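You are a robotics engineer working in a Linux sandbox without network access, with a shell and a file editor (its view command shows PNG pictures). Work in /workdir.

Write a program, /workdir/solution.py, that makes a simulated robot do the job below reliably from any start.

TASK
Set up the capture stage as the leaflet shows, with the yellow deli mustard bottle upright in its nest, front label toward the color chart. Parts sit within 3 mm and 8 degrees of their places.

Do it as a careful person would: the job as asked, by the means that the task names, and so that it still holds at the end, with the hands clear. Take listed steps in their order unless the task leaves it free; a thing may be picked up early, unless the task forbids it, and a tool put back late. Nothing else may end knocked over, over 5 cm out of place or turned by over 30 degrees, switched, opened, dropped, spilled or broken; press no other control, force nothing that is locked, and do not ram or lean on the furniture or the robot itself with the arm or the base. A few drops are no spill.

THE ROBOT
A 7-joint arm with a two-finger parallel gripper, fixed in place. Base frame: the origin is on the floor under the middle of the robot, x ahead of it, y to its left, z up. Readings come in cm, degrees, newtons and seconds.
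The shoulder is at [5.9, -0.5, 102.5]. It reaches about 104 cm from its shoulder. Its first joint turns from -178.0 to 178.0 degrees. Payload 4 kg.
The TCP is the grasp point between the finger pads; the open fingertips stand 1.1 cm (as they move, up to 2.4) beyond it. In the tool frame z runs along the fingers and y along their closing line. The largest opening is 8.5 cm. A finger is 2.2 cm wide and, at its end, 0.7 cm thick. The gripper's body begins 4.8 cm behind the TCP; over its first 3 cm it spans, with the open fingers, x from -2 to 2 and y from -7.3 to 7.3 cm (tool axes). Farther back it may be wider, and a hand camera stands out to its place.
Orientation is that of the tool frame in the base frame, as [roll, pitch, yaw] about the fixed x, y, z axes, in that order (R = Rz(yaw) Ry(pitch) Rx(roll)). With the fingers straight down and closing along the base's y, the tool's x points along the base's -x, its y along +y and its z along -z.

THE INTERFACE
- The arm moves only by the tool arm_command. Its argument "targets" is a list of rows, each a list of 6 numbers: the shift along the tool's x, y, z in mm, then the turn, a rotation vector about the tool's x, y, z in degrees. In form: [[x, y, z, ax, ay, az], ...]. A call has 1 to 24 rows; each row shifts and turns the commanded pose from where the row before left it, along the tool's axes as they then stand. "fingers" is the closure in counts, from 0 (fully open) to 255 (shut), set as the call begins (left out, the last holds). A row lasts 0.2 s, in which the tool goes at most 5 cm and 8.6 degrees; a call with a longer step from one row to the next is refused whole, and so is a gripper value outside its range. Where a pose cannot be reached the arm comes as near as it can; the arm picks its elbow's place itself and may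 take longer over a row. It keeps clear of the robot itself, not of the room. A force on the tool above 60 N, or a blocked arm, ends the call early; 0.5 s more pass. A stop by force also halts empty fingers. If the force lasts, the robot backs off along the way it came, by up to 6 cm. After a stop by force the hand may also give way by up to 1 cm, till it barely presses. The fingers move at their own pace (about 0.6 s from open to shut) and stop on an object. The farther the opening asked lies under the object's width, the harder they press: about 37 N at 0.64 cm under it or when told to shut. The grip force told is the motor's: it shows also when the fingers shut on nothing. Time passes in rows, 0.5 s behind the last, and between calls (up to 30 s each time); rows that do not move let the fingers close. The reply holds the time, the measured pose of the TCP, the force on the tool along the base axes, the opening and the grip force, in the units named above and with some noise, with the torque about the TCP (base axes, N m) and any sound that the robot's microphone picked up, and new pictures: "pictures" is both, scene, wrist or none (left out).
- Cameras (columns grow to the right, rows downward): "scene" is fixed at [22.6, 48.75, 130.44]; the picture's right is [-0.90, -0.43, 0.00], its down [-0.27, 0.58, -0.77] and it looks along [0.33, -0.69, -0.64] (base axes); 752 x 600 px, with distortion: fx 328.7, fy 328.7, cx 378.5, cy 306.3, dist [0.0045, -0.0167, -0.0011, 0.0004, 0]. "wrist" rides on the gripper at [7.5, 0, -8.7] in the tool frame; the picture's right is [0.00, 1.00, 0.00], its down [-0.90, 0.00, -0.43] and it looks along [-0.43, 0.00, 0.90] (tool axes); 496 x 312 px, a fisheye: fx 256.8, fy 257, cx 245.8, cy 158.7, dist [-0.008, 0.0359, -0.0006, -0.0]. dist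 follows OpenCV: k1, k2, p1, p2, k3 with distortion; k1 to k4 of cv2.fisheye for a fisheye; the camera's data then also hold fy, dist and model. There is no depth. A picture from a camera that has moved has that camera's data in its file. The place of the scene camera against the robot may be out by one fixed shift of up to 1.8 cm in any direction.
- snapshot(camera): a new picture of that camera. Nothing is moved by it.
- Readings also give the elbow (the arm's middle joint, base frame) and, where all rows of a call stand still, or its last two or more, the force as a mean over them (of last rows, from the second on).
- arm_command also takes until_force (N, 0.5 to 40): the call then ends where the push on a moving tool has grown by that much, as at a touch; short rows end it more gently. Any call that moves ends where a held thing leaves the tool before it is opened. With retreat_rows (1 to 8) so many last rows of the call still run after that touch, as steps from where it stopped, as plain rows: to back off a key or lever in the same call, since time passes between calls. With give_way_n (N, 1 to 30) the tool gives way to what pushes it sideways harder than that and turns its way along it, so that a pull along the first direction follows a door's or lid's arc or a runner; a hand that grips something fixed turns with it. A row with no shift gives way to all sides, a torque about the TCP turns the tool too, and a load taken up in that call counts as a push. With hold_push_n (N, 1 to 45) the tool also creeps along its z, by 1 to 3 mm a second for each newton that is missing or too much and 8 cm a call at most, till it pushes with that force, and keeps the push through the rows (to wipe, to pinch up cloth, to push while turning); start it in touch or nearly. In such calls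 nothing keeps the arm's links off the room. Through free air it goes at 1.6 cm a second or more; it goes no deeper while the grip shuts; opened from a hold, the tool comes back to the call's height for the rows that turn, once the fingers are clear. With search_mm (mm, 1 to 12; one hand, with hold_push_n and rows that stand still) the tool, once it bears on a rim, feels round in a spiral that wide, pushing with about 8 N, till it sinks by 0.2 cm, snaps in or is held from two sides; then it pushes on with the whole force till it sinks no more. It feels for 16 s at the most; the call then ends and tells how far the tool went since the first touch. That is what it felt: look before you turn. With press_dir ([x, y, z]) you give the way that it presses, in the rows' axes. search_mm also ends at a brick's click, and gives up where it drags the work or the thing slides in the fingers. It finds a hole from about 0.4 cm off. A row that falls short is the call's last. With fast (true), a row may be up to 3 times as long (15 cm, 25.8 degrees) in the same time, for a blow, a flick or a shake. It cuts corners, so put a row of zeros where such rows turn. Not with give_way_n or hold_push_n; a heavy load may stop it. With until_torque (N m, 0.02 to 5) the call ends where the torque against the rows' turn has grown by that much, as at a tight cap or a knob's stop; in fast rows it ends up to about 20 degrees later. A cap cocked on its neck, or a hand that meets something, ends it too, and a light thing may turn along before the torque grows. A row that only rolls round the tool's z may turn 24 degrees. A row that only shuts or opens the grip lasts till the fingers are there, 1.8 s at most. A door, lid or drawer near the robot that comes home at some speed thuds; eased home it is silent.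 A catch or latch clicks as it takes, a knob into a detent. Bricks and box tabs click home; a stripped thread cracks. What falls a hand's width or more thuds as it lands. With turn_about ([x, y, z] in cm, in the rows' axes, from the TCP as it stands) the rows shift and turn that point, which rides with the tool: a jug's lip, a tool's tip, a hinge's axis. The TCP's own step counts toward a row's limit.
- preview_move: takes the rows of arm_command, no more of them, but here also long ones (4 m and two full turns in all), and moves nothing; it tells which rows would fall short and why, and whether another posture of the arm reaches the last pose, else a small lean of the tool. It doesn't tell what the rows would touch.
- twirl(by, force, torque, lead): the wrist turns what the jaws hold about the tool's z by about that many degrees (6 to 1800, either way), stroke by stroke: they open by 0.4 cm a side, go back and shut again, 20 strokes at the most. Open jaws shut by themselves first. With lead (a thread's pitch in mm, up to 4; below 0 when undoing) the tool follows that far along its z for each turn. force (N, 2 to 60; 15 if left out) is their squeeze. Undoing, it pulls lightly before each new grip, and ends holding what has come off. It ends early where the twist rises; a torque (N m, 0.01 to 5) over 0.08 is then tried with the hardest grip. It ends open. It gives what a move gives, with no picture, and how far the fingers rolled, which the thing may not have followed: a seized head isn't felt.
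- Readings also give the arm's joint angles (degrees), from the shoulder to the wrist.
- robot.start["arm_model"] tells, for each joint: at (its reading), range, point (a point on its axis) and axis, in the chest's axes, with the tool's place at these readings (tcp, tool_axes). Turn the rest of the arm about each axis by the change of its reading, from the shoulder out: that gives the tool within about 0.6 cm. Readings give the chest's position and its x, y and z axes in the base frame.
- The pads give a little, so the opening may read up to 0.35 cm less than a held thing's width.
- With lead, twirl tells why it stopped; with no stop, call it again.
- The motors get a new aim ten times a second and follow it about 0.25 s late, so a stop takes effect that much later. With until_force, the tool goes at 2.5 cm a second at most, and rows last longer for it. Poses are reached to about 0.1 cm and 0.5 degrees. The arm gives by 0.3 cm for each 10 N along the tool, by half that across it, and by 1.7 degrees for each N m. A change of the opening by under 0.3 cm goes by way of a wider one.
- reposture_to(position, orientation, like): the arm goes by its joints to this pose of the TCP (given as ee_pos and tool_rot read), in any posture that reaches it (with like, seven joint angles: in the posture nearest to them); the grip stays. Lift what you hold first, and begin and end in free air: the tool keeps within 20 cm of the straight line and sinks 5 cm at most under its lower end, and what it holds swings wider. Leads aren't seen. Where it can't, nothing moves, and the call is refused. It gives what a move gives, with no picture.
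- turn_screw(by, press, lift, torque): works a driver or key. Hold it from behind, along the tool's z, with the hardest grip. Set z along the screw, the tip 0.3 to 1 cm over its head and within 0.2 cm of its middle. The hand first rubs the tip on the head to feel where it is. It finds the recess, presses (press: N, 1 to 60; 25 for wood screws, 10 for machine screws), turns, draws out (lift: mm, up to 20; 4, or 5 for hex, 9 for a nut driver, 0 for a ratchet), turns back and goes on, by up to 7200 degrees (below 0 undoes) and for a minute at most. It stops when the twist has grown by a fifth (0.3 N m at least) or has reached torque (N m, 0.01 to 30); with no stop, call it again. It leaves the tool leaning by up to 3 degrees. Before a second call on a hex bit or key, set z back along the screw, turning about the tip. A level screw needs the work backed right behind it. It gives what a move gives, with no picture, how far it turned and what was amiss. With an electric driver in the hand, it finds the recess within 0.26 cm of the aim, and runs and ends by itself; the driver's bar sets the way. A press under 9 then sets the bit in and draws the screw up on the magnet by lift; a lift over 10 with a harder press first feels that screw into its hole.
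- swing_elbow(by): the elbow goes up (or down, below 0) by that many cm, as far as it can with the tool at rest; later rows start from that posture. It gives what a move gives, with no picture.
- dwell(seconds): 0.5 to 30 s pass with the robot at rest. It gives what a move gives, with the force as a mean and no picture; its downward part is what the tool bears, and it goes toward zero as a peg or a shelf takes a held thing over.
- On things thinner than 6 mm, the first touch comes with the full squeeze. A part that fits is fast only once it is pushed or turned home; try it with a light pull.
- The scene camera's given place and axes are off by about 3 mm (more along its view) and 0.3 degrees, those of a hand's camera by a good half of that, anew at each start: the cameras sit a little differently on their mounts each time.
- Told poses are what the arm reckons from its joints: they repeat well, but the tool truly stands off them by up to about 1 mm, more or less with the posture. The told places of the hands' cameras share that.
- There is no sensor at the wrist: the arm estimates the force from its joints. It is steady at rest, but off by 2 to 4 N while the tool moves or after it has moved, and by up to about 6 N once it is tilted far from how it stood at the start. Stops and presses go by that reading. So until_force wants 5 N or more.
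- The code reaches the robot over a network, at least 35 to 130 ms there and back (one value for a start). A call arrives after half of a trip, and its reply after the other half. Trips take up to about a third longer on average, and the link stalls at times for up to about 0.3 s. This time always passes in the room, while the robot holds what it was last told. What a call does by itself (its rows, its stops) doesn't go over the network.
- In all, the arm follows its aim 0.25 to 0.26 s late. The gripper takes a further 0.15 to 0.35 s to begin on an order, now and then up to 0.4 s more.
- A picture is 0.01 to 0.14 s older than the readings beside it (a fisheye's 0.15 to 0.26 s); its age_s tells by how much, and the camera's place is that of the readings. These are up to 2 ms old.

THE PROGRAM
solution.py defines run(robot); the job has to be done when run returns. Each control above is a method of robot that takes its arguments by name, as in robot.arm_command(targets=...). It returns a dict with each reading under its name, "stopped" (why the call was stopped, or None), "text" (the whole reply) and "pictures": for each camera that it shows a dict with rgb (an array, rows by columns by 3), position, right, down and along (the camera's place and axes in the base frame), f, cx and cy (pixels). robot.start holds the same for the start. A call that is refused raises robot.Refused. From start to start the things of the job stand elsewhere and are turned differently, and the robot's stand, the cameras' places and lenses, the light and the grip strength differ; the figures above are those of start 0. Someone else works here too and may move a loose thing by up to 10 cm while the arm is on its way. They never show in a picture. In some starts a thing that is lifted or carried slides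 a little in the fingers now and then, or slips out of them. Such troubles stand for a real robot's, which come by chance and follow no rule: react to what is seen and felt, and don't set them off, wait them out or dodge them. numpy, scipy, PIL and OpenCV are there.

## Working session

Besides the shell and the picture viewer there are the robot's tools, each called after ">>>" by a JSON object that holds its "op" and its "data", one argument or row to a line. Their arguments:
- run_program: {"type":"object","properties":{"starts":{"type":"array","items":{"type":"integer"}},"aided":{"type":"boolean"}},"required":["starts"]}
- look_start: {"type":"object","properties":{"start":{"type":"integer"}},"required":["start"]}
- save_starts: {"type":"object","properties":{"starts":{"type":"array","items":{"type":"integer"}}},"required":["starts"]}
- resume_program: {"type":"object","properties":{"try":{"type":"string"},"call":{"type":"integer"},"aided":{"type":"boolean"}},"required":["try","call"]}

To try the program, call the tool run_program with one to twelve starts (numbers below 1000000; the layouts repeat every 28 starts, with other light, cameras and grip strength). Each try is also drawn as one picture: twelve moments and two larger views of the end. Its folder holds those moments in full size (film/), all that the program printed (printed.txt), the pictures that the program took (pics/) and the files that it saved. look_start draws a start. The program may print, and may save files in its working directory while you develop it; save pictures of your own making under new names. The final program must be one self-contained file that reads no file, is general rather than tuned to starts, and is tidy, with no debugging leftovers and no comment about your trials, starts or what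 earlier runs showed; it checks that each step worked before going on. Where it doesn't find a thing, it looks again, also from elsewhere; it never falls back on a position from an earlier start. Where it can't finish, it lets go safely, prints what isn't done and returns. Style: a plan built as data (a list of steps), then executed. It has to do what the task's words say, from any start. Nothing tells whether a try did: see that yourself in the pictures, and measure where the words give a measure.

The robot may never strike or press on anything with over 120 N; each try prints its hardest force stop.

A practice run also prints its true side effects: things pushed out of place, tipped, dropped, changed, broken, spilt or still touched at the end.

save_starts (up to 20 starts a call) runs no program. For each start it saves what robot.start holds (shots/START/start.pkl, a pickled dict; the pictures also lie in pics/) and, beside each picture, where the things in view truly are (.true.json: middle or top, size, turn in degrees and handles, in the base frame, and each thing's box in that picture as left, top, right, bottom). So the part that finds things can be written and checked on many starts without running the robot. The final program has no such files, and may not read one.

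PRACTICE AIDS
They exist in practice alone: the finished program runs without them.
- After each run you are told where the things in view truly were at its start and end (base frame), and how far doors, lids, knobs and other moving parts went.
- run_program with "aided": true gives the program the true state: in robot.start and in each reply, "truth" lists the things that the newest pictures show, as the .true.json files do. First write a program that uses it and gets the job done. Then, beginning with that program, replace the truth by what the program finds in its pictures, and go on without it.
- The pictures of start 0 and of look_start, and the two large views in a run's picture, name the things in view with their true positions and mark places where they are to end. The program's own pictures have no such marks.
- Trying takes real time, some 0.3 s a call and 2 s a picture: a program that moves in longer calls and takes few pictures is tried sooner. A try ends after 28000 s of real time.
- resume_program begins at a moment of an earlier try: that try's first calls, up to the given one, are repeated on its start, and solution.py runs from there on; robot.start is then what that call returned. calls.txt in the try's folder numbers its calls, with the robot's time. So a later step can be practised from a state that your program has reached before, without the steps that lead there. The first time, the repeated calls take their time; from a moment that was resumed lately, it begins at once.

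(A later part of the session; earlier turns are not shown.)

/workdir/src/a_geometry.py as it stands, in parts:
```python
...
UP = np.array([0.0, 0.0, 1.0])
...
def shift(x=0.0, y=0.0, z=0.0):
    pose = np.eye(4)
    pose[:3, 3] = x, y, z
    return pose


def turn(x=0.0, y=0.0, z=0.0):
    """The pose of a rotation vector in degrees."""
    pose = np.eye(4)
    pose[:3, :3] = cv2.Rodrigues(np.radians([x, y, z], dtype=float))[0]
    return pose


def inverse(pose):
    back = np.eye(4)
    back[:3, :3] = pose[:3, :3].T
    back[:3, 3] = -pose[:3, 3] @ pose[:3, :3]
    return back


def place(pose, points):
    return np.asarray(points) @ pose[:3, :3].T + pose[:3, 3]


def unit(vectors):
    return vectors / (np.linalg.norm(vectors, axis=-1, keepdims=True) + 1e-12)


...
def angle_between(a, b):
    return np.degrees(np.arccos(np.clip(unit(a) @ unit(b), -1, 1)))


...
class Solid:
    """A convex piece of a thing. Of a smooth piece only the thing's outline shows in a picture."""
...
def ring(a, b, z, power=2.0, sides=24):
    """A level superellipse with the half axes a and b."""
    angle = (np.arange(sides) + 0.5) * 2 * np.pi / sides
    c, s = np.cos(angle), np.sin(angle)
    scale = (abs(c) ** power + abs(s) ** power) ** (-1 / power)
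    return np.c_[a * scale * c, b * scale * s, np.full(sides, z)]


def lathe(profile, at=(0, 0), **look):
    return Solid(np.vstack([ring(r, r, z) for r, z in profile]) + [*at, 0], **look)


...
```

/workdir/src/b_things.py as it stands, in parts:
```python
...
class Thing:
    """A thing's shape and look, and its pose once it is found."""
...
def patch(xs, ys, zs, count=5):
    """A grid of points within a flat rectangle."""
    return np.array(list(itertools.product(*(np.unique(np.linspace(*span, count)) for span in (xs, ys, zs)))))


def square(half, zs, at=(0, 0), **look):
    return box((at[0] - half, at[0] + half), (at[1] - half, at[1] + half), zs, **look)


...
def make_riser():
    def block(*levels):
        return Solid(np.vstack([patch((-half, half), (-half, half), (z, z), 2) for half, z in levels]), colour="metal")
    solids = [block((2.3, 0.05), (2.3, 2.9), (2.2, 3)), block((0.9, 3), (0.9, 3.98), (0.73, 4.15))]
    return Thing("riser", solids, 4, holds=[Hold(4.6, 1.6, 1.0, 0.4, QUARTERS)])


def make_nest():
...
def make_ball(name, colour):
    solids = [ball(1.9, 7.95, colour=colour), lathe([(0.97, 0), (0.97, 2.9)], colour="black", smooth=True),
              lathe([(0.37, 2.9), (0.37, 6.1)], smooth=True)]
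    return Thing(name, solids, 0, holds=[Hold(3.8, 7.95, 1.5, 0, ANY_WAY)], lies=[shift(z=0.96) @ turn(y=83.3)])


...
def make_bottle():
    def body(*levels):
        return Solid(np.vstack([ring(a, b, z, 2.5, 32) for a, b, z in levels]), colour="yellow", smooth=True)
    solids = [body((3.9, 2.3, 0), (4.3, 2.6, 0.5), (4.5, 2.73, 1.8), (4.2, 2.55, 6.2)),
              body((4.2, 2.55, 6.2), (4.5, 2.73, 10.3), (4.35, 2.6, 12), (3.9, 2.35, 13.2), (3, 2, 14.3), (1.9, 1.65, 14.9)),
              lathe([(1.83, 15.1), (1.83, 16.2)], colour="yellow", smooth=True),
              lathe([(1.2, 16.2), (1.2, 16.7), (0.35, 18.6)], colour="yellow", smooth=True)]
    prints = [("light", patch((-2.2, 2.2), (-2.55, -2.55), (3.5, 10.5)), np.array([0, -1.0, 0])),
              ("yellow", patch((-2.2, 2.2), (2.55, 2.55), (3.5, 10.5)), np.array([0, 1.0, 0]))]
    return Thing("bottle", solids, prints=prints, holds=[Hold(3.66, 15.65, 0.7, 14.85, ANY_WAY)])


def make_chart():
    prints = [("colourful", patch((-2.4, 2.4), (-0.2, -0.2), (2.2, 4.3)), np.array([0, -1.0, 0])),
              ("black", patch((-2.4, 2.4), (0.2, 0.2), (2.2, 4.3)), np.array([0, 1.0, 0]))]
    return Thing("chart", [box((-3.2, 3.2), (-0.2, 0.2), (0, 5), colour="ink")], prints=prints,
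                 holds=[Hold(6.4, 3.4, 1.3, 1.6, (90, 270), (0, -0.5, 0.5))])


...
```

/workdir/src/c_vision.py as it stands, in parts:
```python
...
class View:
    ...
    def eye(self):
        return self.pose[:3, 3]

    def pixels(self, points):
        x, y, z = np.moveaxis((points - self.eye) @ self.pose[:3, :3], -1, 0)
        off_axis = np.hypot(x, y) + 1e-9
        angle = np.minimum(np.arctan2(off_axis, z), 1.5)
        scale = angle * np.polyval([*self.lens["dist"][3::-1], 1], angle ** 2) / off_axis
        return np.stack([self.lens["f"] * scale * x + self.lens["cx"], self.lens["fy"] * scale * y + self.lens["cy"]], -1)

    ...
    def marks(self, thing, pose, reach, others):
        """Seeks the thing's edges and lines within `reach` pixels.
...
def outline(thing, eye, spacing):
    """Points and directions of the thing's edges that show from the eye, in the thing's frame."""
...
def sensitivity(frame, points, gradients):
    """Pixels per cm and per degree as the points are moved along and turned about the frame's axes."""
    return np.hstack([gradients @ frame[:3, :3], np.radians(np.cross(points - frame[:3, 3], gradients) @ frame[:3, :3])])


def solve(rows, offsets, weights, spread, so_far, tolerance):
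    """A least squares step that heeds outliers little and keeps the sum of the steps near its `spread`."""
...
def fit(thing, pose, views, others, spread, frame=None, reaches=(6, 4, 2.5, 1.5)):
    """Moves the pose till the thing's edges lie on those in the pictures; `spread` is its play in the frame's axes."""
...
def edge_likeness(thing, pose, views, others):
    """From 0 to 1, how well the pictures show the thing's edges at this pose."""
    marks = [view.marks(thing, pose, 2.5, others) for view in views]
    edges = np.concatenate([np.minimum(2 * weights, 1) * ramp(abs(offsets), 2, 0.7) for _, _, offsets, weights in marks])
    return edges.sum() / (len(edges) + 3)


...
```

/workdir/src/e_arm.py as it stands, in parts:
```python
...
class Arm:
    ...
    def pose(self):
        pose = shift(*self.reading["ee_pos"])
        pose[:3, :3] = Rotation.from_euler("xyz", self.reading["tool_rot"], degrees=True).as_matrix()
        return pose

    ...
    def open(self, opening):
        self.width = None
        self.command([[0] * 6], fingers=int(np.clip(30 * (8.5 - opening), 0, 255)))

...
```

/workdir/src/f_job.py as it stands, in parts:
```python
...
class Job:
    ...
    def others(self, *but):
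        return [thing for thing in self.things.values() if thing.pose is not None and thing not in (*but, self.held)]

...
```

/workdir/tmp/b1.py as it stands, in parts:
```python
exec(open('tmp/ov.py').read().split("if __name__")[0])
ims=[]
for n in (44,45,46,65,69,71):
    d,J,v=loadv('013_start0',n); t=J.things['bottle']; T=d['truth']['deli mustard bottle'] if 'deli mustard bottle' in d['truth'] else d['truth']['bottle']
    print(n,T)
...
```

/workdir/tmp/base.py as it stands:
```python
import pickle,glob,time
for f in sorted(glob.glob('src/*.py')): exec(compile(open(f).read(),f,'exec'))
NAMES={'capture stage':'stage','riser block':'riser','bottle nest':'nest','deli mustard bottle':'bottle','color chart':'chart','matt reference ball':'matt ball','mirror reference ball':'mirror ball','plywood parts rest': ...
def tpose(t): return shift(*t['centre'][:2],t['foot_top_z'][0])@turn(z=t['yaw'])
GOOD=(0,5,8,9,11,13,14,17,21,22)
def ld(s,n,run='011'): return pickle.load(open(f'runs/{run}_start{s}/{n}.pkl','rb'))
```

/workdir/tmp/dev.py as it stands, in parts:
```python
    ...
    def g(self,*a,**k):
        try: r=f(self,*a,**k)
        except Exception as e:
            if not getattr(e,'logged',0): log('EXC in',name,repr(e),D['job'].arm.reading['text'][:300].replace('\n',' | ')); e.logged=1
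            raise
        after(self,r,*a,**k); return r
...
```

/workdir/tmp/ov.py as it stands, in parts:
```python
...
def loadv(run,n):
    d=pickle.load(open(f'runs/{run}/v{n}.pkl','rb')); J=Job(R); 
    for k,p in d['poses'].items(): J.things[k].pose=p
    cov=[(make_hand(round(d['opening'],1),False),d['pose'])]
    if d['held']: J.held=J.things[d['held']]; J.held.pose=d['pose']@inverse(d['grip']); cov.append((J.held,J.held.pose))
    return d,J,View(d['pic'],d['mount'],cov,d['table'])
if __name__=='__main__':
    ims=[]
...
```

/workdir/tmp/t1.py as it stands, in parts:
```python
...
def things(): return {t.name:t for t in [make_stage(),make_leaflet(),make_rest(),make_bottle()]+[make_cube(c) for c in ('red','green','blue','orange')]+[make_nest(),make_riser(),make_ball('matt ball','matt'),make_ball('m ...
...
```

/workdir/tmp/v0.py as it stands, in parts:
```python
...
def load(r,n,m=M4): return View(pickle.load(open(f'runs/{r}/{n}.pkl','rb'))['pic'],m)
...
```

View /workdir/tmp/a.png

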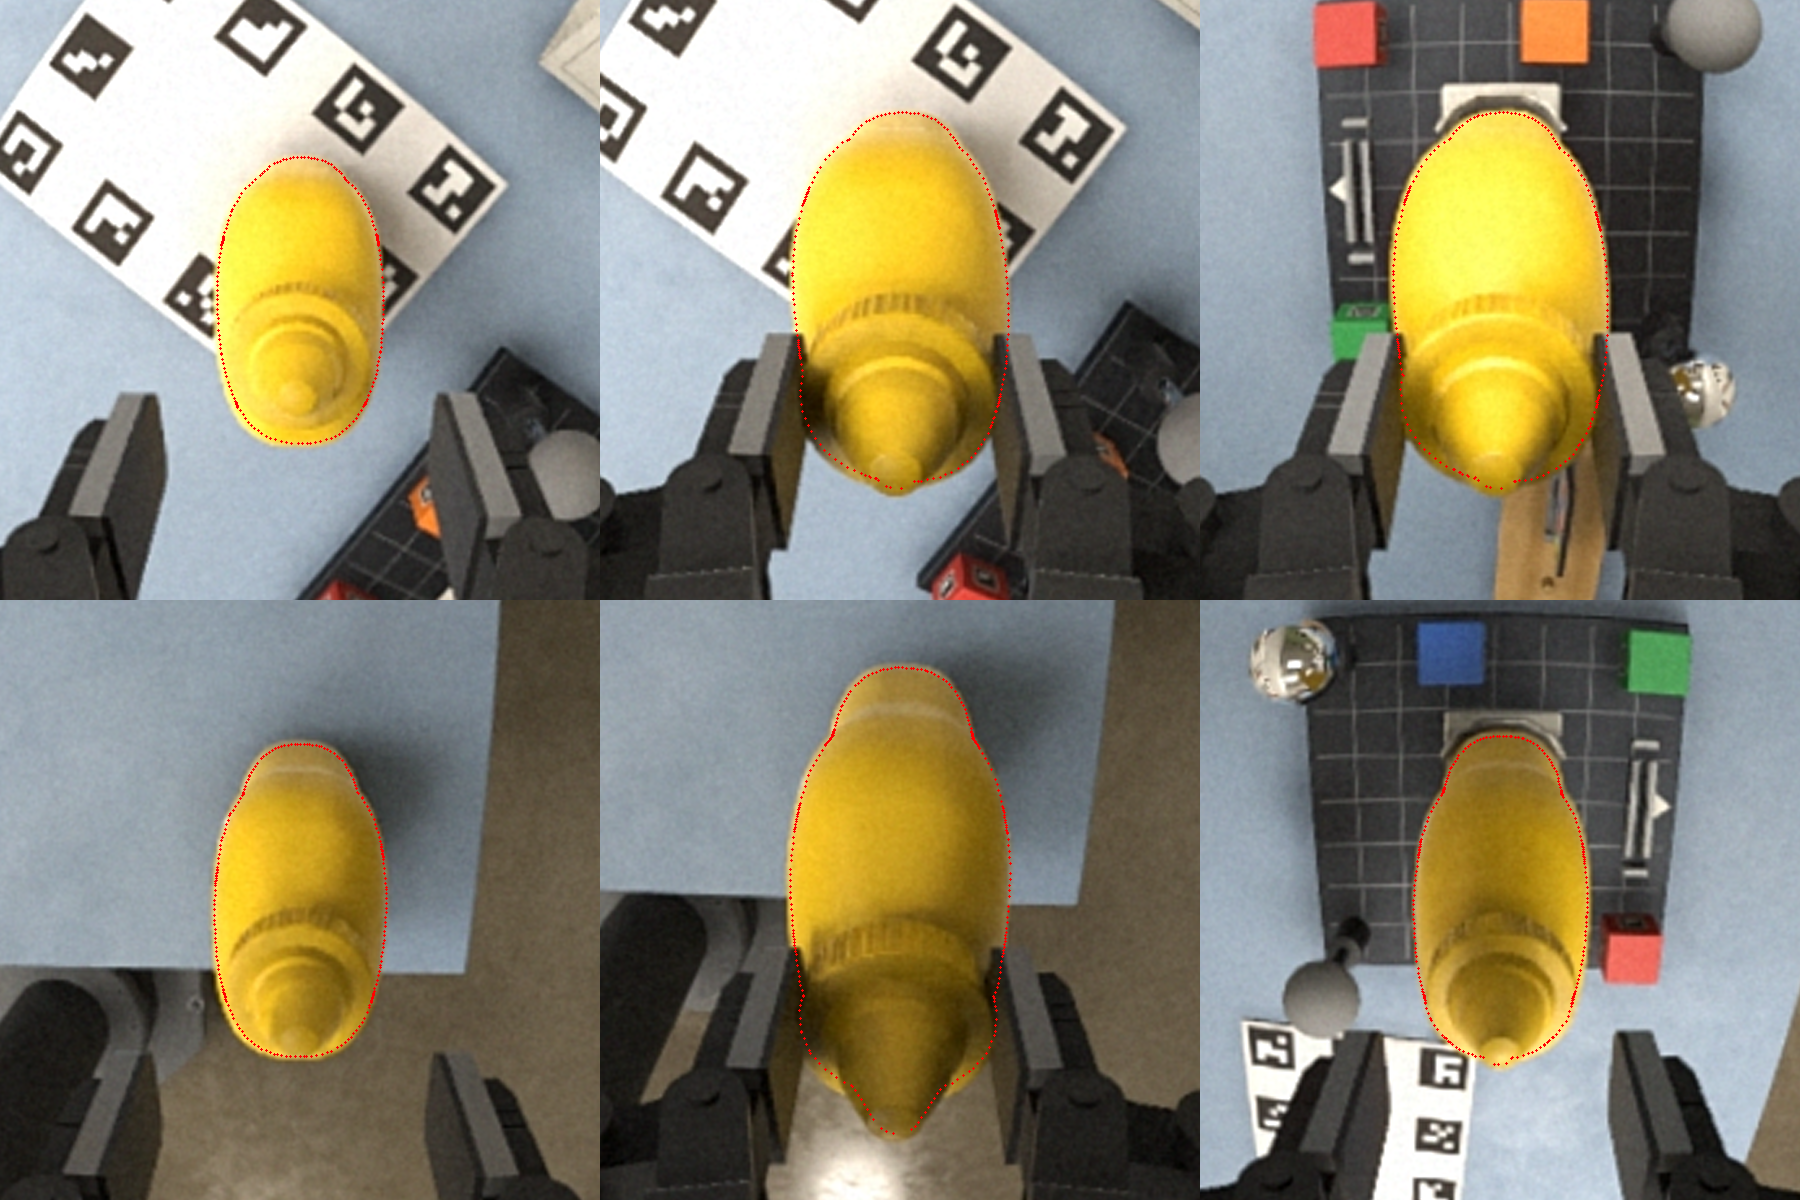

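```bash
cd /workdir && cat > tmp/b2.py <<'E'
exec(open('tmp/ov.py').read().split("if __name__")[0])
import os
Z=np.array([0,0.5,1.8,3.5,6.2,8.5,10.3,12,13.2,14.3,14.9])
A=np.array([3.9,4.3,4.5,4.4,4.2,4.38,4.5,4.35,3.9,3,1.9]); B=np.array([2.3,2.6,2.73,2.66,2.55,2.65,2.73,2.6,2.35,2,1.65])
CZ=np.array([15.1,16.2]); CR=np.array([1.83,1.83]); NZ=np.array([16.2,16.7,18.2,18.6]); NR=np.array([1.2,1.2,.55,.35])
def model(x,p):
    a,b,c,n=x[:11],x[11:22],x[22:24],x[24:28]
    def body(k): return Solid(np.vstack([ring(a[i],b[i],Z[i],p,32) for i in k]),colour='yellow',smooth=True)
    return Thing('bottle',[body(range(0,5)),body(range(4,11)),lathe(zip(c,CZ),smooth=True),lathe(zip(n,NZ),smooth=True)])
data=[]
mount=pickle.load(open('runs/013_start0/v20.pkl','rb'))['mount']
for n in list(range(1,48))+list(range(63,77)):
    d,J,v=loadv('013_start0',n); v.pose=v.told@mount
    T=d['truth'].get('bottle')
    if T is None: continue
    v.covers=v.covers[:1] if d['held']=='bottle' else v.covers
    fin=pickle.load(open('runs/013_start0/v20.pkl','rb'))['poses']
    oth=[t for t in J.others(J.things['bottle']) if t.name!='bottle']
    key=(tuple(T['centre']),T['yaw'])
    data.append((n,v,oth,key))
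keys=sorted({d[3] for d in data}); print(len(data),len(keys))
for p in (2.3,2.5,2.7,2.9):
  x0=np.r_[A,B,CR,NR]; x=x0.copy(); Q={k:np.zeros(4) for k in keys}
  for reach in (3,2.5,2,1.5):
    t=model(x,p); R=[];O=[];W=[]
    for n,v,oth,key in data:
        q=Q[key]; pose=shift(*np.add(key[0],q[:3]))@turn(z=key[1]+q[3])@shift(z=-9.3)
        P,G,off,w=v.marks(t,pose,reach,oth)
        if len(P)<10: continue
        L=place(inverse(pose),P); g=G@pose[:3,:3]; r=np.zeros((len(P),28+4*len(keys)))
        isb=L[:,2]<14.95; isc=~isb&(L[:,2]<16.201)&(np.hypot(L[:,0],L[:,1])>1.5); isn=~isb&~isc
        for k in range(11):
            wk=np.interp(L[:,2],Z,np.eye(11)[k])*isb
            r[:,k]=wk*g[:,0]*L[:,0]/np.interp(L[:,2],Z,x[:11]); r[:,11+k]=wk*g[:,1]*L[:,1]/np.interp(L[:,2],Z,x[11:22])
        rad=(g[:,:2]*unit(L[:,:2])).sum(1)
        for k in range(2): r[:,22+k]=np.interp(L[:,2],CZ,np.eye(2)[k])*isc*rad
        for k in range(4): r[:,24+k]=np.interp(L[:,2],NZ,np.eye(4)[k])*isn*rad
        j=28+4*keys.index(key); S=sensitivity(shift(*pose[:3,3]),P,G); r[:,j:j+4]=S[:,[0,1,2,5]]
        R.append(r);O.append(off);W.append(w*.2)
    R,O,W=np.vstack(R),np.concatenate(O),np.concatenate(W)
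    sp=np.r_[np.full(28,.2),np.tile([.06,.06,.02,.4],len(keys))]; so=np.r_[x-x0,np.concatenate([Q[k] for k in keys])]
    st=solve(R,O,W,sp,so,reach/3); x+=st[:28]
    for i,k in enumerate(keys): Q[k]+=st[28+4*i:32+4*i]
  res=O-R@st; print(p,'res',np.average(np.minimum(abs(res),1),weights=W).round(3)); print(np.round(x[:11],2),np.round(x[11:22],2),np.round(x[22:],2),sep='\n')
  print([np.round(Q[k],2).tolist() for k in keys])
E
time python3 tmp/b2.py
```

```text
61 10
2.3 res 0.439
[4.15 4.58 4.66 4.53 4.2  4.47 4.65 4.45 4.04 3.   1.89]
[2.36 2.8  2.94 2.81 2.59 2.63 2.85 2.66 2.47 1.91 1.62]
[1.83 1.95 1.2  1.25 0.63 0.45]
[[-0.01, 0.04, -0.0, -0.04], [-0.03, 0.02, -0.0, -0.04], [-0.02, 0.03, 0.0, 0.02], [-0.01, 0.02, -0.0, -0.04], [-0.03, 0.02, 0.0, -0.03], [-0.03, -0.01, -0.0, 0.1], [-0.05, 0.02, 0.0, 0.05], [-0.02, -0.0, 0.0, 0.02], [-0.02, -0.01, 0.0, -0.03], [-0.08, 0.0, -0.0, -0.04]]
2.5 res 0.379
[4.09 4.55 4.63 4.49 4.16 4.42 4.6  4.43 3.98 2.95 1.89]
[2.33 2.77 2.85 2.74 2.54 2.57 2.79 2.65 2.44 1.9  1.61]
[1.82 1.95 1.21 1.25 0.63 0.45]
[[-0.02, 0.04, 0.0, -0.09], [-0.02, 0.03, -0.0, -0.09], [-0.03, 0.03, 0.0, 0.02], [0.01, 0.03, 0.0, -0.06], [-0.04, 0.03, 0.0, -0.05], [-0.04, -0.01, -0.0, 0.13], [-0.04, 0.01, -0.0, 0.05], [-0.02, -0.01, 0.0, 0.02], [-0.03, -0.02, 0.0, -0.07], [-0.09, -0.01, 0.0, -0.05]]
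2.7 res 0.371
[3.99 4.51 4.6  4.46 4.13 4.38 4.55 4.4  3.94 2.94 1.89]
[2.3  2.74 2.78 2.71 2.5  2.52 2.74 2.63 2.36 1.9  1.62]
[1.81 1.96 1.2  1.24 0.63 0.45]
[[-0.02, 0.05, 0.0, -0.1], [-0.02, 0.02, -0.0, -0.09], [-0.05, 0.03, 0.0, 0.02], [0.02, 0.03, 0.0, -0.05], [-0.04, 0.04, 0.0, -0.06], [-0.04, -0.01, -0.0, 0.14], [-0.04, -0.0, -0.0, 0.03], [-0.01, -0.01, 0.0, 0.0], [-0.03, -0.02, 0.0, -0.06], [-0.1, -0.02, 0.0, -0.03]]
2.9 res 0.387
[3.92 4.46 4.59 4.43 4.1  4.35 4.53 4.37 3.92 2.92 1.9 ]
[2.28 2.72 2.69 2.69 2.46 2.49 2.65 2.62 2.29 1.89 1.62]
[1.82 1.95 1.21 1.24 0.63 0.45]
[[-0.01, 0.05, 0.0, -0.16], [-0.01, 0.02, -0.0, -0.09], [-0.05, 0.03, 0.0, 0.03], [0.02, 0.03, 0.0, -0.06], [-0.04, 0.04, 0.0, -0.07], [-0.04, -0.01, -0.0, 0.11], [-0.03, -0.01, -0.0, 0.03], [-0.01, -0.02, 0.0, -0.01], [-0.03, -0.03, 0.0, -0.06], [-0.11, -0.02, -0.0, 0.01]]
real	0m7.965s
user	0m9.038s
sys	0m0.826s
```

```bash
cd /workdir && python3 - <<'E'
import re
s=open('src/b_things.py').read()
old=s[s.index("    def body(*levels):"):s.index("    prints = [(\"light\", patch((-2.2, 2.2), (-2.55")]
new='''    def body(*levels):
        return Solid(np.vstack([ring(a, b, z, 2.6, 32) for a, b, z in levels]), colour="yellow", smooth=True)
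    waist = 4.15, 2.52, 6.2
    solids = [body((4.04, 2.3, 0), (4.53, 2.75, 0.5), (4.61, 2.8, 1.8), (4.47, 2.72, 3.5), waist),
              body(waist, (4.57, 2.75, 10.3), (4.41, 2.64, 12), (3.96, 2.4, 13.2), (2.95, 1.92, 14.3), (1.9, 1.62, 14.9)),
              lathe([(1.85, 15.1), (1.9, 16.2)], colour="yellow", smooth=True),
              lathe([(1.22, 16.2), (1.24, 16.7), (0.45, 18.6)], colour="yellow", smooth=True)]
'''
s=s.replace(old,new); open('src/b_things.py','w').write(s)
E
grep -E "MOVE|grip|SITS|confirm|feel False|stage" runs/013_start0/log.txt | sed -n 1,95p | cut -c1-170
```

```text
[3 9s] search stage True [59.91 11.33 74.  ] like 0.93 lead 0.60
[14 28s] search stage True [59.94 11.34 74.  ] like 0.82 lead 0.61
[21 48s] mount [0.2  0.03 0.01] [0.12 0.14 0.1 ] stage [60.04 11.02 73.99] -87.73082596779626
[21 48s] MOVE riser True cost 0.1 w 4.6 spin -52->2 lean [-0.  0.]->[-0. -0.] [ 47.73 -22.66  74.  ] -> [59.54 11.   75.39]
[25 57s] confirm riser True [ 43.13 -30.83  74.  ] like 0.80 err [-0.07  0.07  0.1 ] yaw -0.8 tilt 0.0/0
[25 57s] MOVE riser True cost 0.1 w 4.6 spin 34->92 lean [-0. -0.]->[ 0. -0.] [ 43.13 -30.83  74.  ] -> [59.54 11.   75.39]
[30 64s] confirm riser True [ 43.12 -30.94  74.  ] like 0.66 err [-0.08 -0.04  0.1 ] yaw -0.1 tilt 0.0/0
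[37 74s]   grip True like 0.64 in tool [-0.15 -0.06  0.88] err [-0.29 -0.14 -0.1 ] yaw 0.2 tilt 0.4/0
[41 81s]   grip True like 0.64 in tool [-0.11 -0.02  0.88] err [ 0.03 -0.26 -0.12] yaw -0.1 tilt 0.2/0
[41 81s]   stage [60.03 10.91 73.99] -87.72
[44 85s]   feel False [ 0.01 -0.11  1.1 ] [ 0.05 -0.    0.14] F [0.0, 0.0, -0.4]
[46 87s]   grip True like 0.66 in tool [-0.1  -0.02  0.88] err [-0.04 -0.24 -0.17] yaw -0.1 tilt 0.3/1
[46 87s]   stage [60.04 10.93 73.99] -87.74
[53 97s] SITS riser True [0.03 0.59] like 0.79 err [-0.06 -0.09  0.09] yaw 0.3 tilt 0.0/0
[53 97s] MOVE nest True cost 1.8 w 5.2 spin 50->92 lean [ 0. -0.]->[ 0. -0.] [47.5  -7.76 74.  ] -> [59.54 10.91 78.39]
[58 104s] confirm nest True [47.47 -7.84 74.  ] like 0.72 err [-0.03  0.06  0.05] yaw 0.2 tilt 0.0/0
[65 114s]   grip True like 0.48 in tool [ 0.04 -0.05  0.71] err [-0.09 -0.03  0.02] yaw 0.2 tilt 0.3/0
[69 120s]   grip True like 0.52 in tool [0.03 0.01 0.71] err [ 0.03 -0.02  0.05] yaw 0.0 tilt 0.1/0
[69 120s]   stage [60.06 10.92 73.99] -87.72
[76 129s] SITS nest True [0.03 0.2 ] like 0.75 err [-0.04  0.    0.04] yaw 0.3 tilt 0.0/0
[76 129s] MOVE matt ball True cost 1.1 w 3.8 spin -15->17 lean [ 0. 18.]->[-0. 18.] [ 80.94 -18.01  74.  ] -> [67.74 19.03 75.39]
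[81 138s] confirm matt ball True [ 80.86 -17.98  74.  ] like 0.86 err [-0.04  0.02  0.02] yaw 0.0 tilt 0.0/0
[88 147s]   grip True like 0.50 in tool [-1.01 -0.01  3.71] err [-0.14  0.09  0.03] yaw 0.0 tilt 0.4/0
[92 154s]   grip True like 0.65 in tool [-0.92 -0.02  3.72] err [-0.06 -0.06  0.03] yaw 0.0 tilt 0.2/1
[92 154s]   stage [59.93 10.97 73.99] -87.73
[99 164s] SITS matt ball True [0.01 0.  ] like 0.79 err [-0.09 -0.02  0.01] yaw 0.0 tilt 0.0/0
[99 164s] MOVE mirror ball True cost 0.0 w 3.8 spin 150->137 lean [-0. -0.]->[0. 0.] [44.84 14.23 74.  ] -> [68.23  3.5  75.39]
[103 173s] confirm mirror ball True [44.82 14.23 74.  ] like 0.72 err [0.02 0.03 0.02] yaw 0.0 tilt 0.0/0
[110 182s]   grip True like 0.79 in tool [-0.09  0.    3.82] err [ 0.03  0.01 -0.03] yaw 0.0 tilt 0.3/0
[114 188s]   grip True like 0.68 in tool [-0.06  0.02  3.82] err [0.04 0.03 0.02] yaw 0.0 tilt 0.2/1
[114 188s]   stage [60.08 11.01 73.99] -87.69
[121 199s] SITS mirror ball True [0.05 0.  ] like 0.53 err [-0.01  0.04  0.01] yaw 0.0 tilt 0.0/0
[121 199s] MOVE orange cube True cost 9.0 w 4.2 spin 126->47 lean [-0. -0.]->[ 0. -0.] [52.05 27.61 74.  ] -> [61.76 18.88 75.39]
[125 206s] confirm orange cube True [52.09 27.57 74.  ] like 0.68 err [-0.01 -0.03 -0.  ] yaw -0.3 tilt 0.0/0
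[132 216s]   grip True like 0.86 in tool [-0.09  0.06  1.53] err [ 0.09 -0.06  0.04] yaw 0.1 tilt 0.5/0
[136 223s]   grip True like 0.83 in tool [-0.09 -0.03  1.53] err [-0.08 -0.07 -0.  ] yaw -0.1 tilt 0.2/0
[136 223s]   stage [59.95 10.89 73.99] -87.83
[143 232s] SITS orange cube True [0.06 0.34] like 0.80 err [-0.05 -0.04 -0.01] yaw 0.2 tilt 0.0/0
[143 232s] MOVE blue cube True cost 9.0 w 4.2 spin 79->-43 lean [-0.  0.]->[-0. -0.] [48.2  40.02 74.  ] -> [62.24  3.17 75.39]
[148 244s] confirm blue cube True [48.19 39.93 74.  ] like 0.83 err [-0.01  0.03 -0.  ] yaw -0.1 tilt 0.0/0
[155 254s]   grip True like 0.89 in tool [-0.1   0.01  1.48] err [ 0.06 -0.06 -0.03] yaw -0.2 tilt 0.4/0
[159 262s]   grip True like 0.78 in tool [-0.23 -0.    1.48] err [-0.2   0.18 -0.07] yaw 0.0 tilt 0.9/0
[159 262s]   stage [59.92 11.09 73.99] -87.75
[166 271s] SITS blue cube True [0.1  0.22] like 0.84 err [-0.18  0.18 -0.01] yaw -0.8 tilt 0.0/0
[166 271s] MOVE green cube True cost 0.5 w 3.0 spin 173->92 lean [-0.  5.]->[0. 5.] [49.87 47.16 74.  ] -> [52.43  2.99 75.39]
[172 284s] confirm green cube True [49.96 47.14 74.  ] like 0.95 err [ 0.16  0.04 -0.  ] yaw -0.4 tilt 0.0/0
[179 293s]   grip True like 0.87 in tool [-0.19  0.07  1.66] err [ 0.19  0.   -0.21] yaw -0.5 tilt 0.3/0
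[183 300s]   grip True like 0.90 in tool [-0.2  -0.02  2.02] err [-0.04 -0.22 -0.25] yaw 0.6 tilt 2.9/1
[183 300s]   stage [60.03 10.96 73.99] -87.61
[185 302s]   grip True like 0.90 in tool [-0.21 -0.02  2.02] err [ 0.05 -0.18 -0.2 ] yaw -0.0 tilt 0.2/2
[185 302s]   stage [60.04 10.95 73.99] -87.53
[192 312s] SITS green cube True [0.06 0.07] like 0.95 err [-0.01 -0.08 -0.01] yaw 0.5 tilt 0.0/0
[192 312s] MOVE red cube True cost 0.5 w 3.0 spin 82->92 lean [ 0. -5.]->[ 0. -5.] [47.98 33.08 74.  ] -> [51.91 18.4  75.39]
[197 319s] confirm red cube True [47.96 32.98 74.  ] like 0.87 err [-0.04 -0.02 -0.  ] yaw -0.0 tilt 0.0/0
[204 328s]   grip True like 0.88 in tool [-0.25 -0.01  1.73] err [-0.09 -0.32 -0.18] yaw -0.0 tilt 1.6/0
[208 334s]   grip True like 0.89 in tool [-0.22 -0.01  1.73] err [-0.   -0.22 -0.14] yaw 0.4 tilt 0.5/1
[208 334s]   stage [60.07 10.8  73.99] -87.71
[215 343s] SITS red cube True [0.21 0.22] like 0.89 err [-0.04 -0.22 -0.01] yaw 0.3 tilt 0.0/0
[215 343s] MOVE bottle True cost 0.7 w 3.66 spin 36->92 lean [-0. 10.]->[ 0. 10.] [67.43 32.73 74.4 ] -> [59.57 10.78 79.99]
[220 350s] confirm bottle True [67.48 32.81 74.4 ] like 0.70 err [-0.02  0.11  0.  ] yaw -3.1 tilt 0.0/0
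[227 360s]   grip True like 0.88 in tool [-1.01 -0.05  7.67] err [0.04 0.07 0.35] yaw -2.3 tilt 0.1/0
[231 366s]   grip True like 0.92 in tool [-0.92  0.    7.67] err [-0.02  0.13  0.38] yaw -0.5 tilt 0.3/0
[231 366s]   stage [60.   11.   73.99] -87.86
[234 372s]   feel False [-0.01  0.01  0.54] [ 0.1  -0.14  0.05] F [-0.8, 0.1, -2.4]
[236 374s]   grip True like 0.92 in tool [-0.93  0.03  7.67] err [-0.05  0.14  0.35] yaw -0.5 tilt 0.2/0
[236 374s]   stage [60.01 11.02 73.99] -87.77
[241 382s]   grip True like 0.92 in tool [-0.92  0.01  7.67] err [-0.04  0.17  0.33] yaw -0.3 tilt 0.2/0
[241 382s]   stage [60.01 11.01 73.99] -87.77
[243 384s]   grip True like 0.92 in tool [-0.91  0.02  7.67] err [-0.    0.22  0.38] yaw -0.7 tilt 0.3/0
[243 384s]   stage [60.   11.02 73.99] -87.77
[246 389s]   feel False [-0.   -0.    0.54] [-0.12 -0.08  0.07] F [-1.0, 0.6, -2.3]
[248 391s]   grip True like 0.92 in tool [-0.86  0.02  7.68] err [-0.05  0.2   0.37] yaw -0.7 tilt 0.3/0
[248 391s]   stage [60.   11.02 73.99] -87.79
[251 396s]   feel False [-0.02  0.01  0.53] [-0.14 -0.05 -0.44] F [0.1, -0.4, -0.3]
[253 399s]   grip True like 0.90 in tool [-0.89  0.02  7.68] err [-0.01  0.14  0.36] yaw -0.5 tilt 0.1/0
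[253 399s]   stage [59.99 11.03 73.99] -87.80
[256 404s]   feel False [0.03 0.03 0.52] [ 0.01  0.02 -0.15] F [-0.8, 0.7, -2.7]
[258 407s]   grip True like 0.92 in tool [-0.91  0.02  7.68] err [-0.02  0.12  0.35] yaw 0.1 tilt 0.2/0
[258 407s]   stage [60.   11.01 73.99] -87.74
[261 412s]   feel False [ 0.08 -0.02  0.52] [ 0.03  0.04 -0.19] F [-0.9, -0.2, -1.7]
[263 414s]   grip True like 0.92 in tool [-0.89  0.02  7.68] err [0.02 0.17 0.37] yaw -0.4 tilt 0.0/0
[263 414s]   stage [59.99 11.01 73.99] -87.78
[266 420s]   feel False [-0.02  0.07  0.55] [ 0.13 -0.07 -0.06] F [-0.9, 0.9, -1.0]
[268 422s]   grip True like 0.91 in tool [-0.85  0.03  7.68] err [-0.02  0.22  0.38] yaw 0.4 tilt 0.6/1
[268 422s]   stage [60.01 11.   73.99] -87.78
[271 427s]   feel False [0.05 0.01 0.54] [-0.2   0.1   0.07] F [-2.3, -0.2, -3.5]
[273 430s]   grip True like 0.91 in tool [-0.79  0.05  7.69] err [0.05 0.2  0.36] yaw 0.6 tilt 0.7/1
[273 430s]   stage [60.02 11.03 73.99] -87.78
[275 432s]   grip True like 0.91 in tool [-0.79  0.06  7.69] err [0.02 0.14 0.39] yaw 0.3 tilt 0.1/0
[275 432s]   stage [60.02 11.01 73.98] -87.71
[278 437s]   feel False [0.   0.04 0.53] [0.27 0.22 0.04] F [-1.8, -0.2, -3.0]
[280 439s]   grip True like 0.92 in tool [-0.8   0.05  7.69] err [0.01 0.15 0.41] yaw 0.5 tilt 0.1/0
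[280 439s]   stage [60.   11.03 73.98] -87.77
[283 445s]   feel False [ 0.02 -0.06  0.54] [0.29 0.21 0.2 ] F [-1.0, -0.5, -2.0]
[285 447s]   grip True like 0.92 in tool [-0.84  0.03  7.69] err [0.02 0.15 0.37] yaw 0.8 tilt 0.6/1
```

```bash
cd /workdir && sed -n '122,157p' runs/013_start0/log.txt | cut -c1-170; sed -n '196,206p' runs/013_start0/calls.txt | cut -c1-250
```

```text
[162 266s]   feel True [ 0.04 -0.01  0.17] [-0.11 -0.12 -0.01] F [-0.8, -0.1, 2.8]
[166 271s] look 34 [62.41  3.19 83.29] J [ 13  47  17  78 -15  58 -35] op 4.99
[166 271s] SITS blue cube True [0.1  0.22] like 0.84 err [-0.18  0.18 -0.01] yaw -0.8 tilt 0.0/0
[166 271s] MOVE green cube True cost 0.5 w 3.0 spin 173->92 lean [-0.  5.]->[0. 5.] [49.87 47.16 74.  ] -> [52.43  2.99 75.39]
[172 284s] look 35 [50.02 47.11 82.  ] J [ 34  64 -32  49  25  75 116] op 4.61
[172 284s] confirm green cube True [49.96 47.14 74.  ] like 0.95 err [ 0.16  0.04 -0.  ] yaw -0.4 tilt 0.0/0
[174 287s]   feel True [-0.   -0.05  0.  ] [ 0.07 -0.21 -0.2 ] F [-1.5, -0.5, 0.4]
[175 288s]   feel True [-0.    0.03  0.01] [ 0.07 -0.21 -0.1 ] F [-1.5, 0.0, 1.1]
[177 290s]   closed 3.01 36.6
[179 293s] look 36 [50.04 47.14 79.46] J [ 34  66 -31  49  25  73 115] op 3.01
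[179 293s]   grip True like 0.87 in tool [-0.19  0.07  1.66] err [ 0.19  0.   -0.21] yaw -0.5 tilt 0.3/0
[183 300s] look 37 [52.39  3.08 80.58] J [-12  40 -18 101   9  41  84] op 3.01
[183 300s]   grip True like 0.90 in tool [-0.2  -0.02  2.02] err [-0.04 -0.22 -0.25] yaw 0.6 tilt 2.9/1
[183 300s]   stage [60.03 10.96 73.99] -87.61
[185 302s] look 38 [52.57  2.94 81.03] J [ -8  39 -15 100  10  42  80] op 3.01
[185 302s]   grip True like 0.90 in tool [-0.21 -0.02  2.02] err [ 0.05 -0.18 -0.2 ] yaw -0.0 tilt 0.2/2
[185 302s]   stage [60.04 10.95 73.99] -87.53
[187 305s]   feel True [ 0.09 -0.05 -0.04] [-0.13  0.36  0.05] F [-1.1, -0.1, 0.1]
[188 307s]   feel True [-0.05 -0.07  0.05] [-0.11 -0.14  0.03] F [1.0, -3.1, 2.5]
[192 312s] look 39 [52.6   2.99 83.79] J [ -8  36 -15  99   9  46  82] op 3.81
[192 312s] SITS green cube True [0.06 0.07] like 0.95 err [-0.01 -0.08 -0.01] yaw 0.5 tilt 0.0/0
[192 312s] MOVE red cube True cost 0.5 w 3.0 spin 82->92 lean [ 0. -5.]->[ 0. -5.] [47.98 33.08 74.  ] -> [51.91 18.4  75.39]
[197 319s] look 40 [48.05 33.19 82.  ] J [ 34  47 -10  80  12  58  33] op 4.61
[197 319s] confirm red cube True [47.96 32.98 74.  ] like 0.87 err [-0.04 -0.02 -0.  ] yaw -0.0 tilt 0.0/0
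[199 322s]   feel True [-0.06 -0.08 -0.08] [-0.43 -0.13 -0.05] F [-0.8, -1.7, 0.1]
[200 324s]   feel True [-0.02  0.07  0.06] [ 0.1  -0.02 -0.07] F [-1.2, -1.4, 0.3]
[202 326s]   closed 3.01 36.6
[204 328s] look 41 [47.99 33.16 79.52] J [ 35  49 -10  81  13  55  31] op 3.01
[204 328s]   grip True like 0.88 in tool [-0.25 -0.01  1.73] err [-0.09 -0.32 -0.18] yaw -0.0 tilt 1.6/0
[208 334s] look 42 [51.9  18.88 80.65] J [ 19  44 -11  91  17  50  54] op 3.01
[208 334s]   grip True like 0.89 in tool [-0.22 -0.01  1.73] err [-0.   -0.22 -0.14] yaw 0.4 tilt 0.5/1
[208 334s]   stage [60.07 10.8  73.99] -87.71
[210 336s]   feel True [-0.02 -0.01  0.02] [-0.15  0.21  0.11] F [0.2, 0.4, 0.5]
[211 338s]   feel True [0.02 0.01 0.05] [-0.15  0.21  0.11] F [0.3, -0.2, 2.0]
[215 343s] look 43 [51.9  18.68 83.43] J [ 19  41 -12  90  17  54  54] op 3.81
[215 343s] SITS red cube True [0.21 0.22] like 0.89 err [-0.04 -0.22 -0.01] yaw 0.3 tilt 0.0/0
196 318.4 s arm_command
197 319.2 s arm_command
198 320.3 s arm_command
199 322.3 s arm_command
200 323.5 s arm_command
201 325.2 s arm_command
202 326.0 s arm_command
203 327.6 s arm_command
204 328.4 s arm_command
205 329.7 s arm_command
206 331.6 s arm_command
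```

```bash
cd /workdir && cat > tmp/b1.py <<'E'
exec(open('tmp/ov.py').read().split("if __name__")[0])
ims=[]
for n in map(int,sys.argv[2:]):
    d,J,v=loadv(sys.argv[1],n); t=J.held; T=d['truth'][t.name]
    tp=shift(*T['centre'])@turn(z=T['yaw'])@shift(*-t.middle)
    print(n,t.name,'truth in tool',place(inverse(d['pose']),T['centre']).round(2),'model',place(inverse(d['grip']),t.middle).round(2))
    eye=place(inverse(t.pose),v.eye); P,Dr=outline(t,eye,.1); uv=v.pixels(place(t.pose,P))
    sc=3.6; c=(uv.min(0)+uv.max(0))/2
    M=np.array([[sc,0,250-c[0]*sc],[0,sc,250-c[1]*sc]]); im=cv2.warpAffine(v.lens['rgb'][:,:,::-1].copy(),M,(500,500),flags=cv2.INTER_CUBIC)
    for p in (uv-c)*sc+250: cv2.circle(im,tuple(p.round().astype(int)),1,(255,0,255),-1)
    ims.append(im)
while len(ims)%3: ims.append(ims[0]*0)
cv2.imwrite('tmp/a.png',np.vstack([np.hstack(ims[i:i+3]) for i in range(0,len(ims),3)]))
E
grep -B1 "  grip" runs/013_start0/log.txt | grep look | awk '{print $4}' | head -22 | tr '\n' ' '; python3 tmp/b1.py 013_start0 11 16 20 28 36 41
```

```text
11 12 13 16 17 20 21 24 25 28 29 32 33 36 37 38 41 42 45 46 47 48 11 riser truth in tool [ 0.16 -0.01  0.78] model [0.02 0.01 0.71]
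16 nest truth in tool [0.12 0.   0.73] model [0.09 0.   0.71]
20 matt ball truth in tool [-0.86  0.03  3.79] model [-0.96 -0.03  3.71]
28 orange cube truth in tool [0.01 0.02 1.57] model [0.   0.01 1.53]
36 green cube truth in tool [0.01 0.04 1.47] model [-0.05 -0.01  1.47]
41 red cube truth in tool [0.07 0.02 1.52] model [-0.04  0.04  1.54]
```

View /workdir/tmp/a.png

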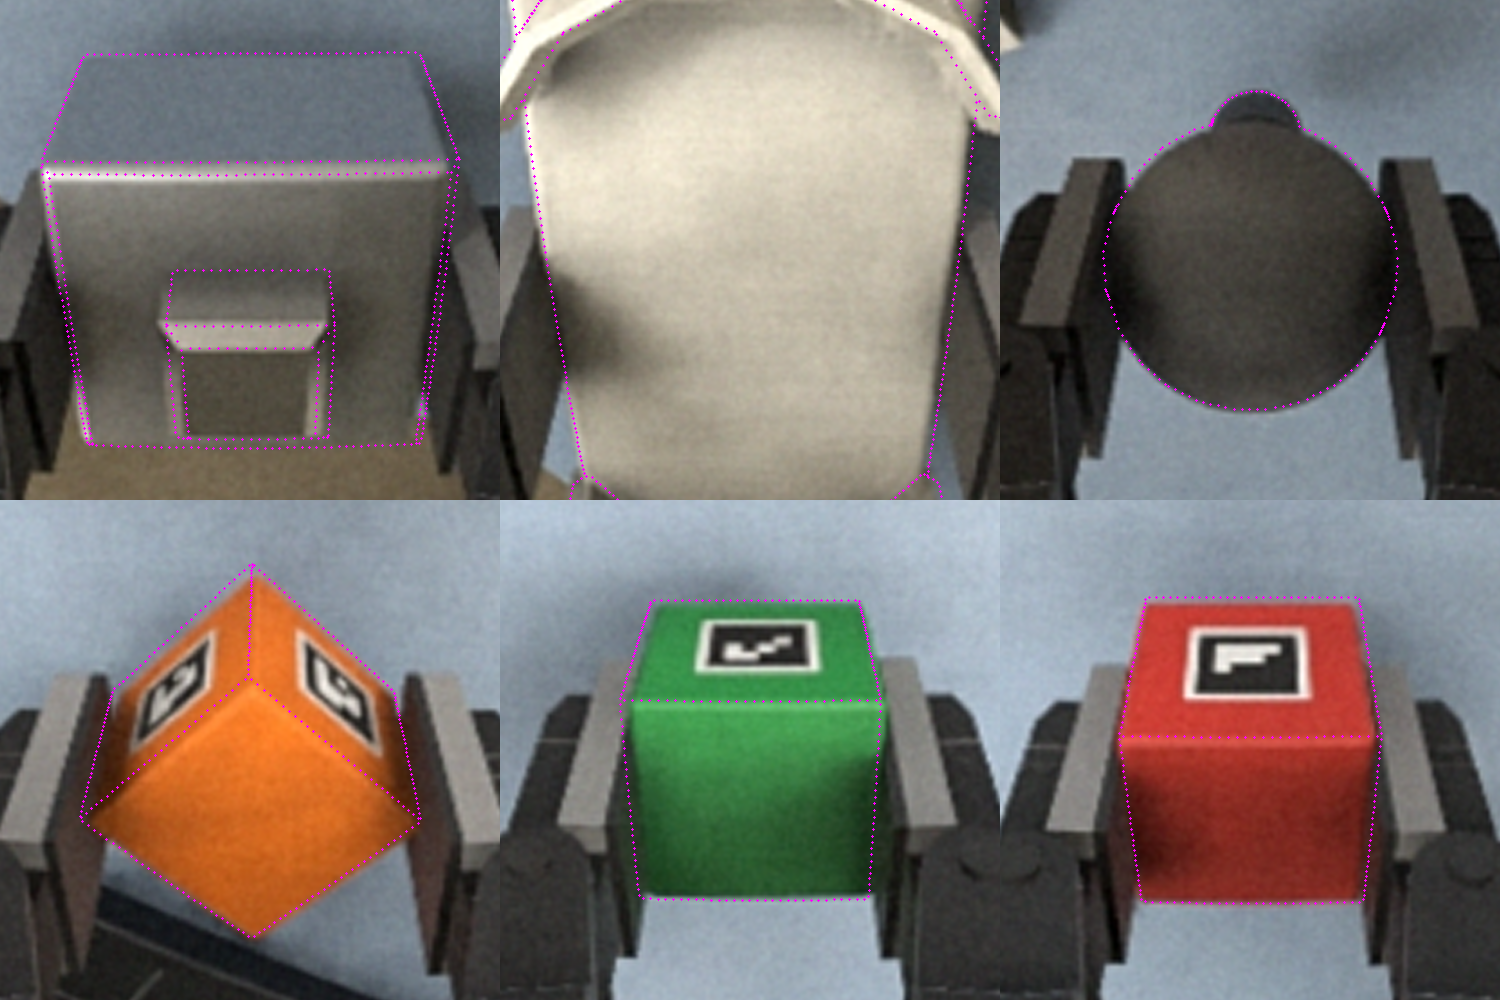

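```bash
cd /workdir && cat > tmp/b3.py <<'E'
exec(open('tmp/ov.py').read().split("if __name__")[0])
def cham(h,z0,z1,c,**look):
    P=[(sx*(h-c*(k!=0)),sy*(h-c*(k!=1)),(z0+c*(k!=2)) if sz<0 else (z1-c*(k!=2))) for k in range(3) for sx in (-1,1) for sy in (-1,1) for sz in (-1,1)]
    return Solid(P,**look)
def test(name,t,ns,run='013_start0'):
    out=[]
    for n in ns:
        d,J,v=loadv(run,n); T=d['truth'][d['held']]; hand=d['pose']; v.covers=v.covers[:1]
        pose=hand@inverse(d['grip']); pads=hand@shift(z=1)
        p=fit(t,pose,[v],[],np.array([1,.3,1,.5,8,2]),pads,(7,4,2.5,1.5,1.5))
        P,G,off,w=v.marks(t,p,2.5,[])
        e=(place(p,t.middle)-T['centre'])@hand[:3,:3]
        out.append([*e,np.average(np.minimum(abs(off),1.5),weights=w),edge_likeness(t,p,[v],[]),angle_between(p[:3,2],UP)-T['tilt']])
    out=np.array(out); print(name,'mean',out.mean(0).round(2),'sd',out.std(0).round(2))
np.set_printoptions(suppress=True,linewidth=200)
cubes=(28,29,32,33,36,37,38,41,42)
for c in (0,.06,.09,.12,.15):
    test(f'cube cham {c}',Thing('c',[cham(1.5,0,3,max(c,.001))],4),cubes)
for dl in (.02,.04,.06):
    test(f'cube shrink {dl}',Thing('c',[square(1.5-dl,(dl,3-dl))],4),cubes)
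test('riser',make_riser(),(11,12,13))
def block(*levels): return Solid(np.vstack([patch((-half, half), (-half, half), (z, z), 2) for half, z in levels]), colour="metal")
for h in (2.25,2.3,2.35):
  for c in (.08,.12):
    for pg in (.9,.95):
      test(f'riser {h} {c} {pg}',Thing('r',[cham(h,0,3,c),block((pg,3),(pg,3.98),(pg-.17,4.15))],4),(11,12,13))
test('nest',make_nest(),(16,17)); test('matt',make_ball('m','matt'),(20,21)); test('mirror',make_ball('m','matt'),(24,25)); test('bottle',make_bottle(),(45,46,47,69,70)); test('chart',make_chart(),(74,75))
E
python3 tmp/b3.py
```

```text
cube cham 0 mean [-0.22  0.01  0.16  0.22  0.95  0.62] sd [0.07 0.04 0.05 0.03 0.04 1.1 ]
cube cham 0.06 mean [-0.09  0.01 -0.01  0.4   0.87  0.42] sd [0.06 0.04 0.03 0.05 0.08 0.55]
cube cham 0.09 mean [-0.04  0.01 -0.09  0.42  0.83  0.63] sd [0.07 0.04 0.03 0.06 0.08 0.83]
cube cham 0.12 mean [ 0.04  0.01 -0.19  0.53  0.76  1.24] sd [0.08 0.04 0.07 0.1  0.05 1.37]
cube cham 0.15 mean [ 0.13  0.02 -0.32  0.64  0.66  1.82] sd [0.08 0.04 0.07 0.09 0.04 1.74]
cube shrink 0.02 mean [-0.12  0.01  0.03  0.21  0.94  0.59] sd [0.07 0.04 0.05 0.03 0.04 1.16]
cube shrink 0.04 mean [-0.02  0.01 -0.11  0.22  0.94  0.59] sd [0.07 0.04 0.05 0.04 0.04 1.13]
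cube shrink 0.06 mean [ 0.09  0.01 -0.25  0.22  0.94  0.59] sd [0.07 0.04 0.05 0.03 0.04 1.16]
riser mean [-0.23 -0.02  0.08  0.49  0.84 -0.01] sd [0.06 0.04 0.02 0.03 0.03 0.5 ]
riser 2.25 0.08 0.9 mean [-0.06 -0.03 -0.1   0.64  0.78  0.14] sd [0.06 0.04 0.02 0.01 0.04 0.58]
riser 2.25 0.08 0.95 mean [-0.05 -0.04 -0.12  0.67  0.71  0.4 ] sd [0.05 0.03 0.01 0.04 0.05 0.64]
riser 2.25 0.12 0.9 mean [-0.01 -0.02 -0.16  0.56  0.77 -0.04] sd [0.05 0.03 0.02 0.03 0.03 0.45]
riser 2.25 0.12 0.95 mean [ 0.   -0.04 -0.19  0.59  0.74 -0.03] sd [0.05 0.03 0.02 0.07 0.05 0.54]
riser 2.3 0.08 0.9 mean [-0.18 -0.03  0.05  0.58  0.8   0.31] sd [0.05 0.04 0.01 0.02 0.04 0.7 ]
riser 2.3 0.08 0.95 mean [-0.18 -0.03  0.04  0.69  0.72  0.75] sd [0.05 0.03 0.02 0.01 0.03 0.61]
riser 2.3 0.12 0.9 mean [-0.14 -0.03 -0.01  0.51  0.78  0.22] sd [0.05 0.03 0.02 0.04 0.02 0.53]
riser 2.3 0.12 0.95 mean [-0.12 -0.05 -0.05  0.59  0.75  0.32] sd [0.06 0.03 0.03 0.08 0.04 0.57]
riser 2.35 0.08 0.9 mean [-0.3  -0.03  0.2   0.59  0.81  0.13] sd [0.03 0.04 0.01 0.04 0.05 0.48]
riser 2.35 0.08 0.95 mean [-0.33 -0.03  0.21  0.66  0.76  0.96] sd [0.05 0.04 0.03 0.   0.02 0.58]
riser 2.35 0.12 0.9 mean [-0.28 -0.03  0.15  0.5   0.81  0.47] sd [0.05 0.04 0.01 0.06 0.04 0.56]
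riser 2.35 0.12 0.95 mean [-0.27 -0.04  0.14  0.61  0.76  0.6 ] sd [0.06 0.03 0.04 0.04 0.02 0.56]
nest mean [-0.07 -0.02  0.06  0.53  0.79  0.92] sd [0.04 0.05 0.03 0.01 0.02 0.22]
matt mean [-0.12 -0.01 -0.04  0.28  0.85 -0.19] sd [0.05 0.04 0.   0.09 0.07 0.67]
mirror mean [-0.02  0.03  0.05  0.41  0.86  0.42] sd [0.01 0.01 0.04 0.13 0.06 0.  ]
bottle mean [-0.01 -0.03 -0.09  0.25  0.96  0.12] sd [0.04 0.04 0.03 0.03 0.01 0.15]
chart mean [ 0.01 -0.01 -0.1   0.19  0.92  0.88] sd [0.08 0.04 0.14 0.01 0.02 0.04]
```

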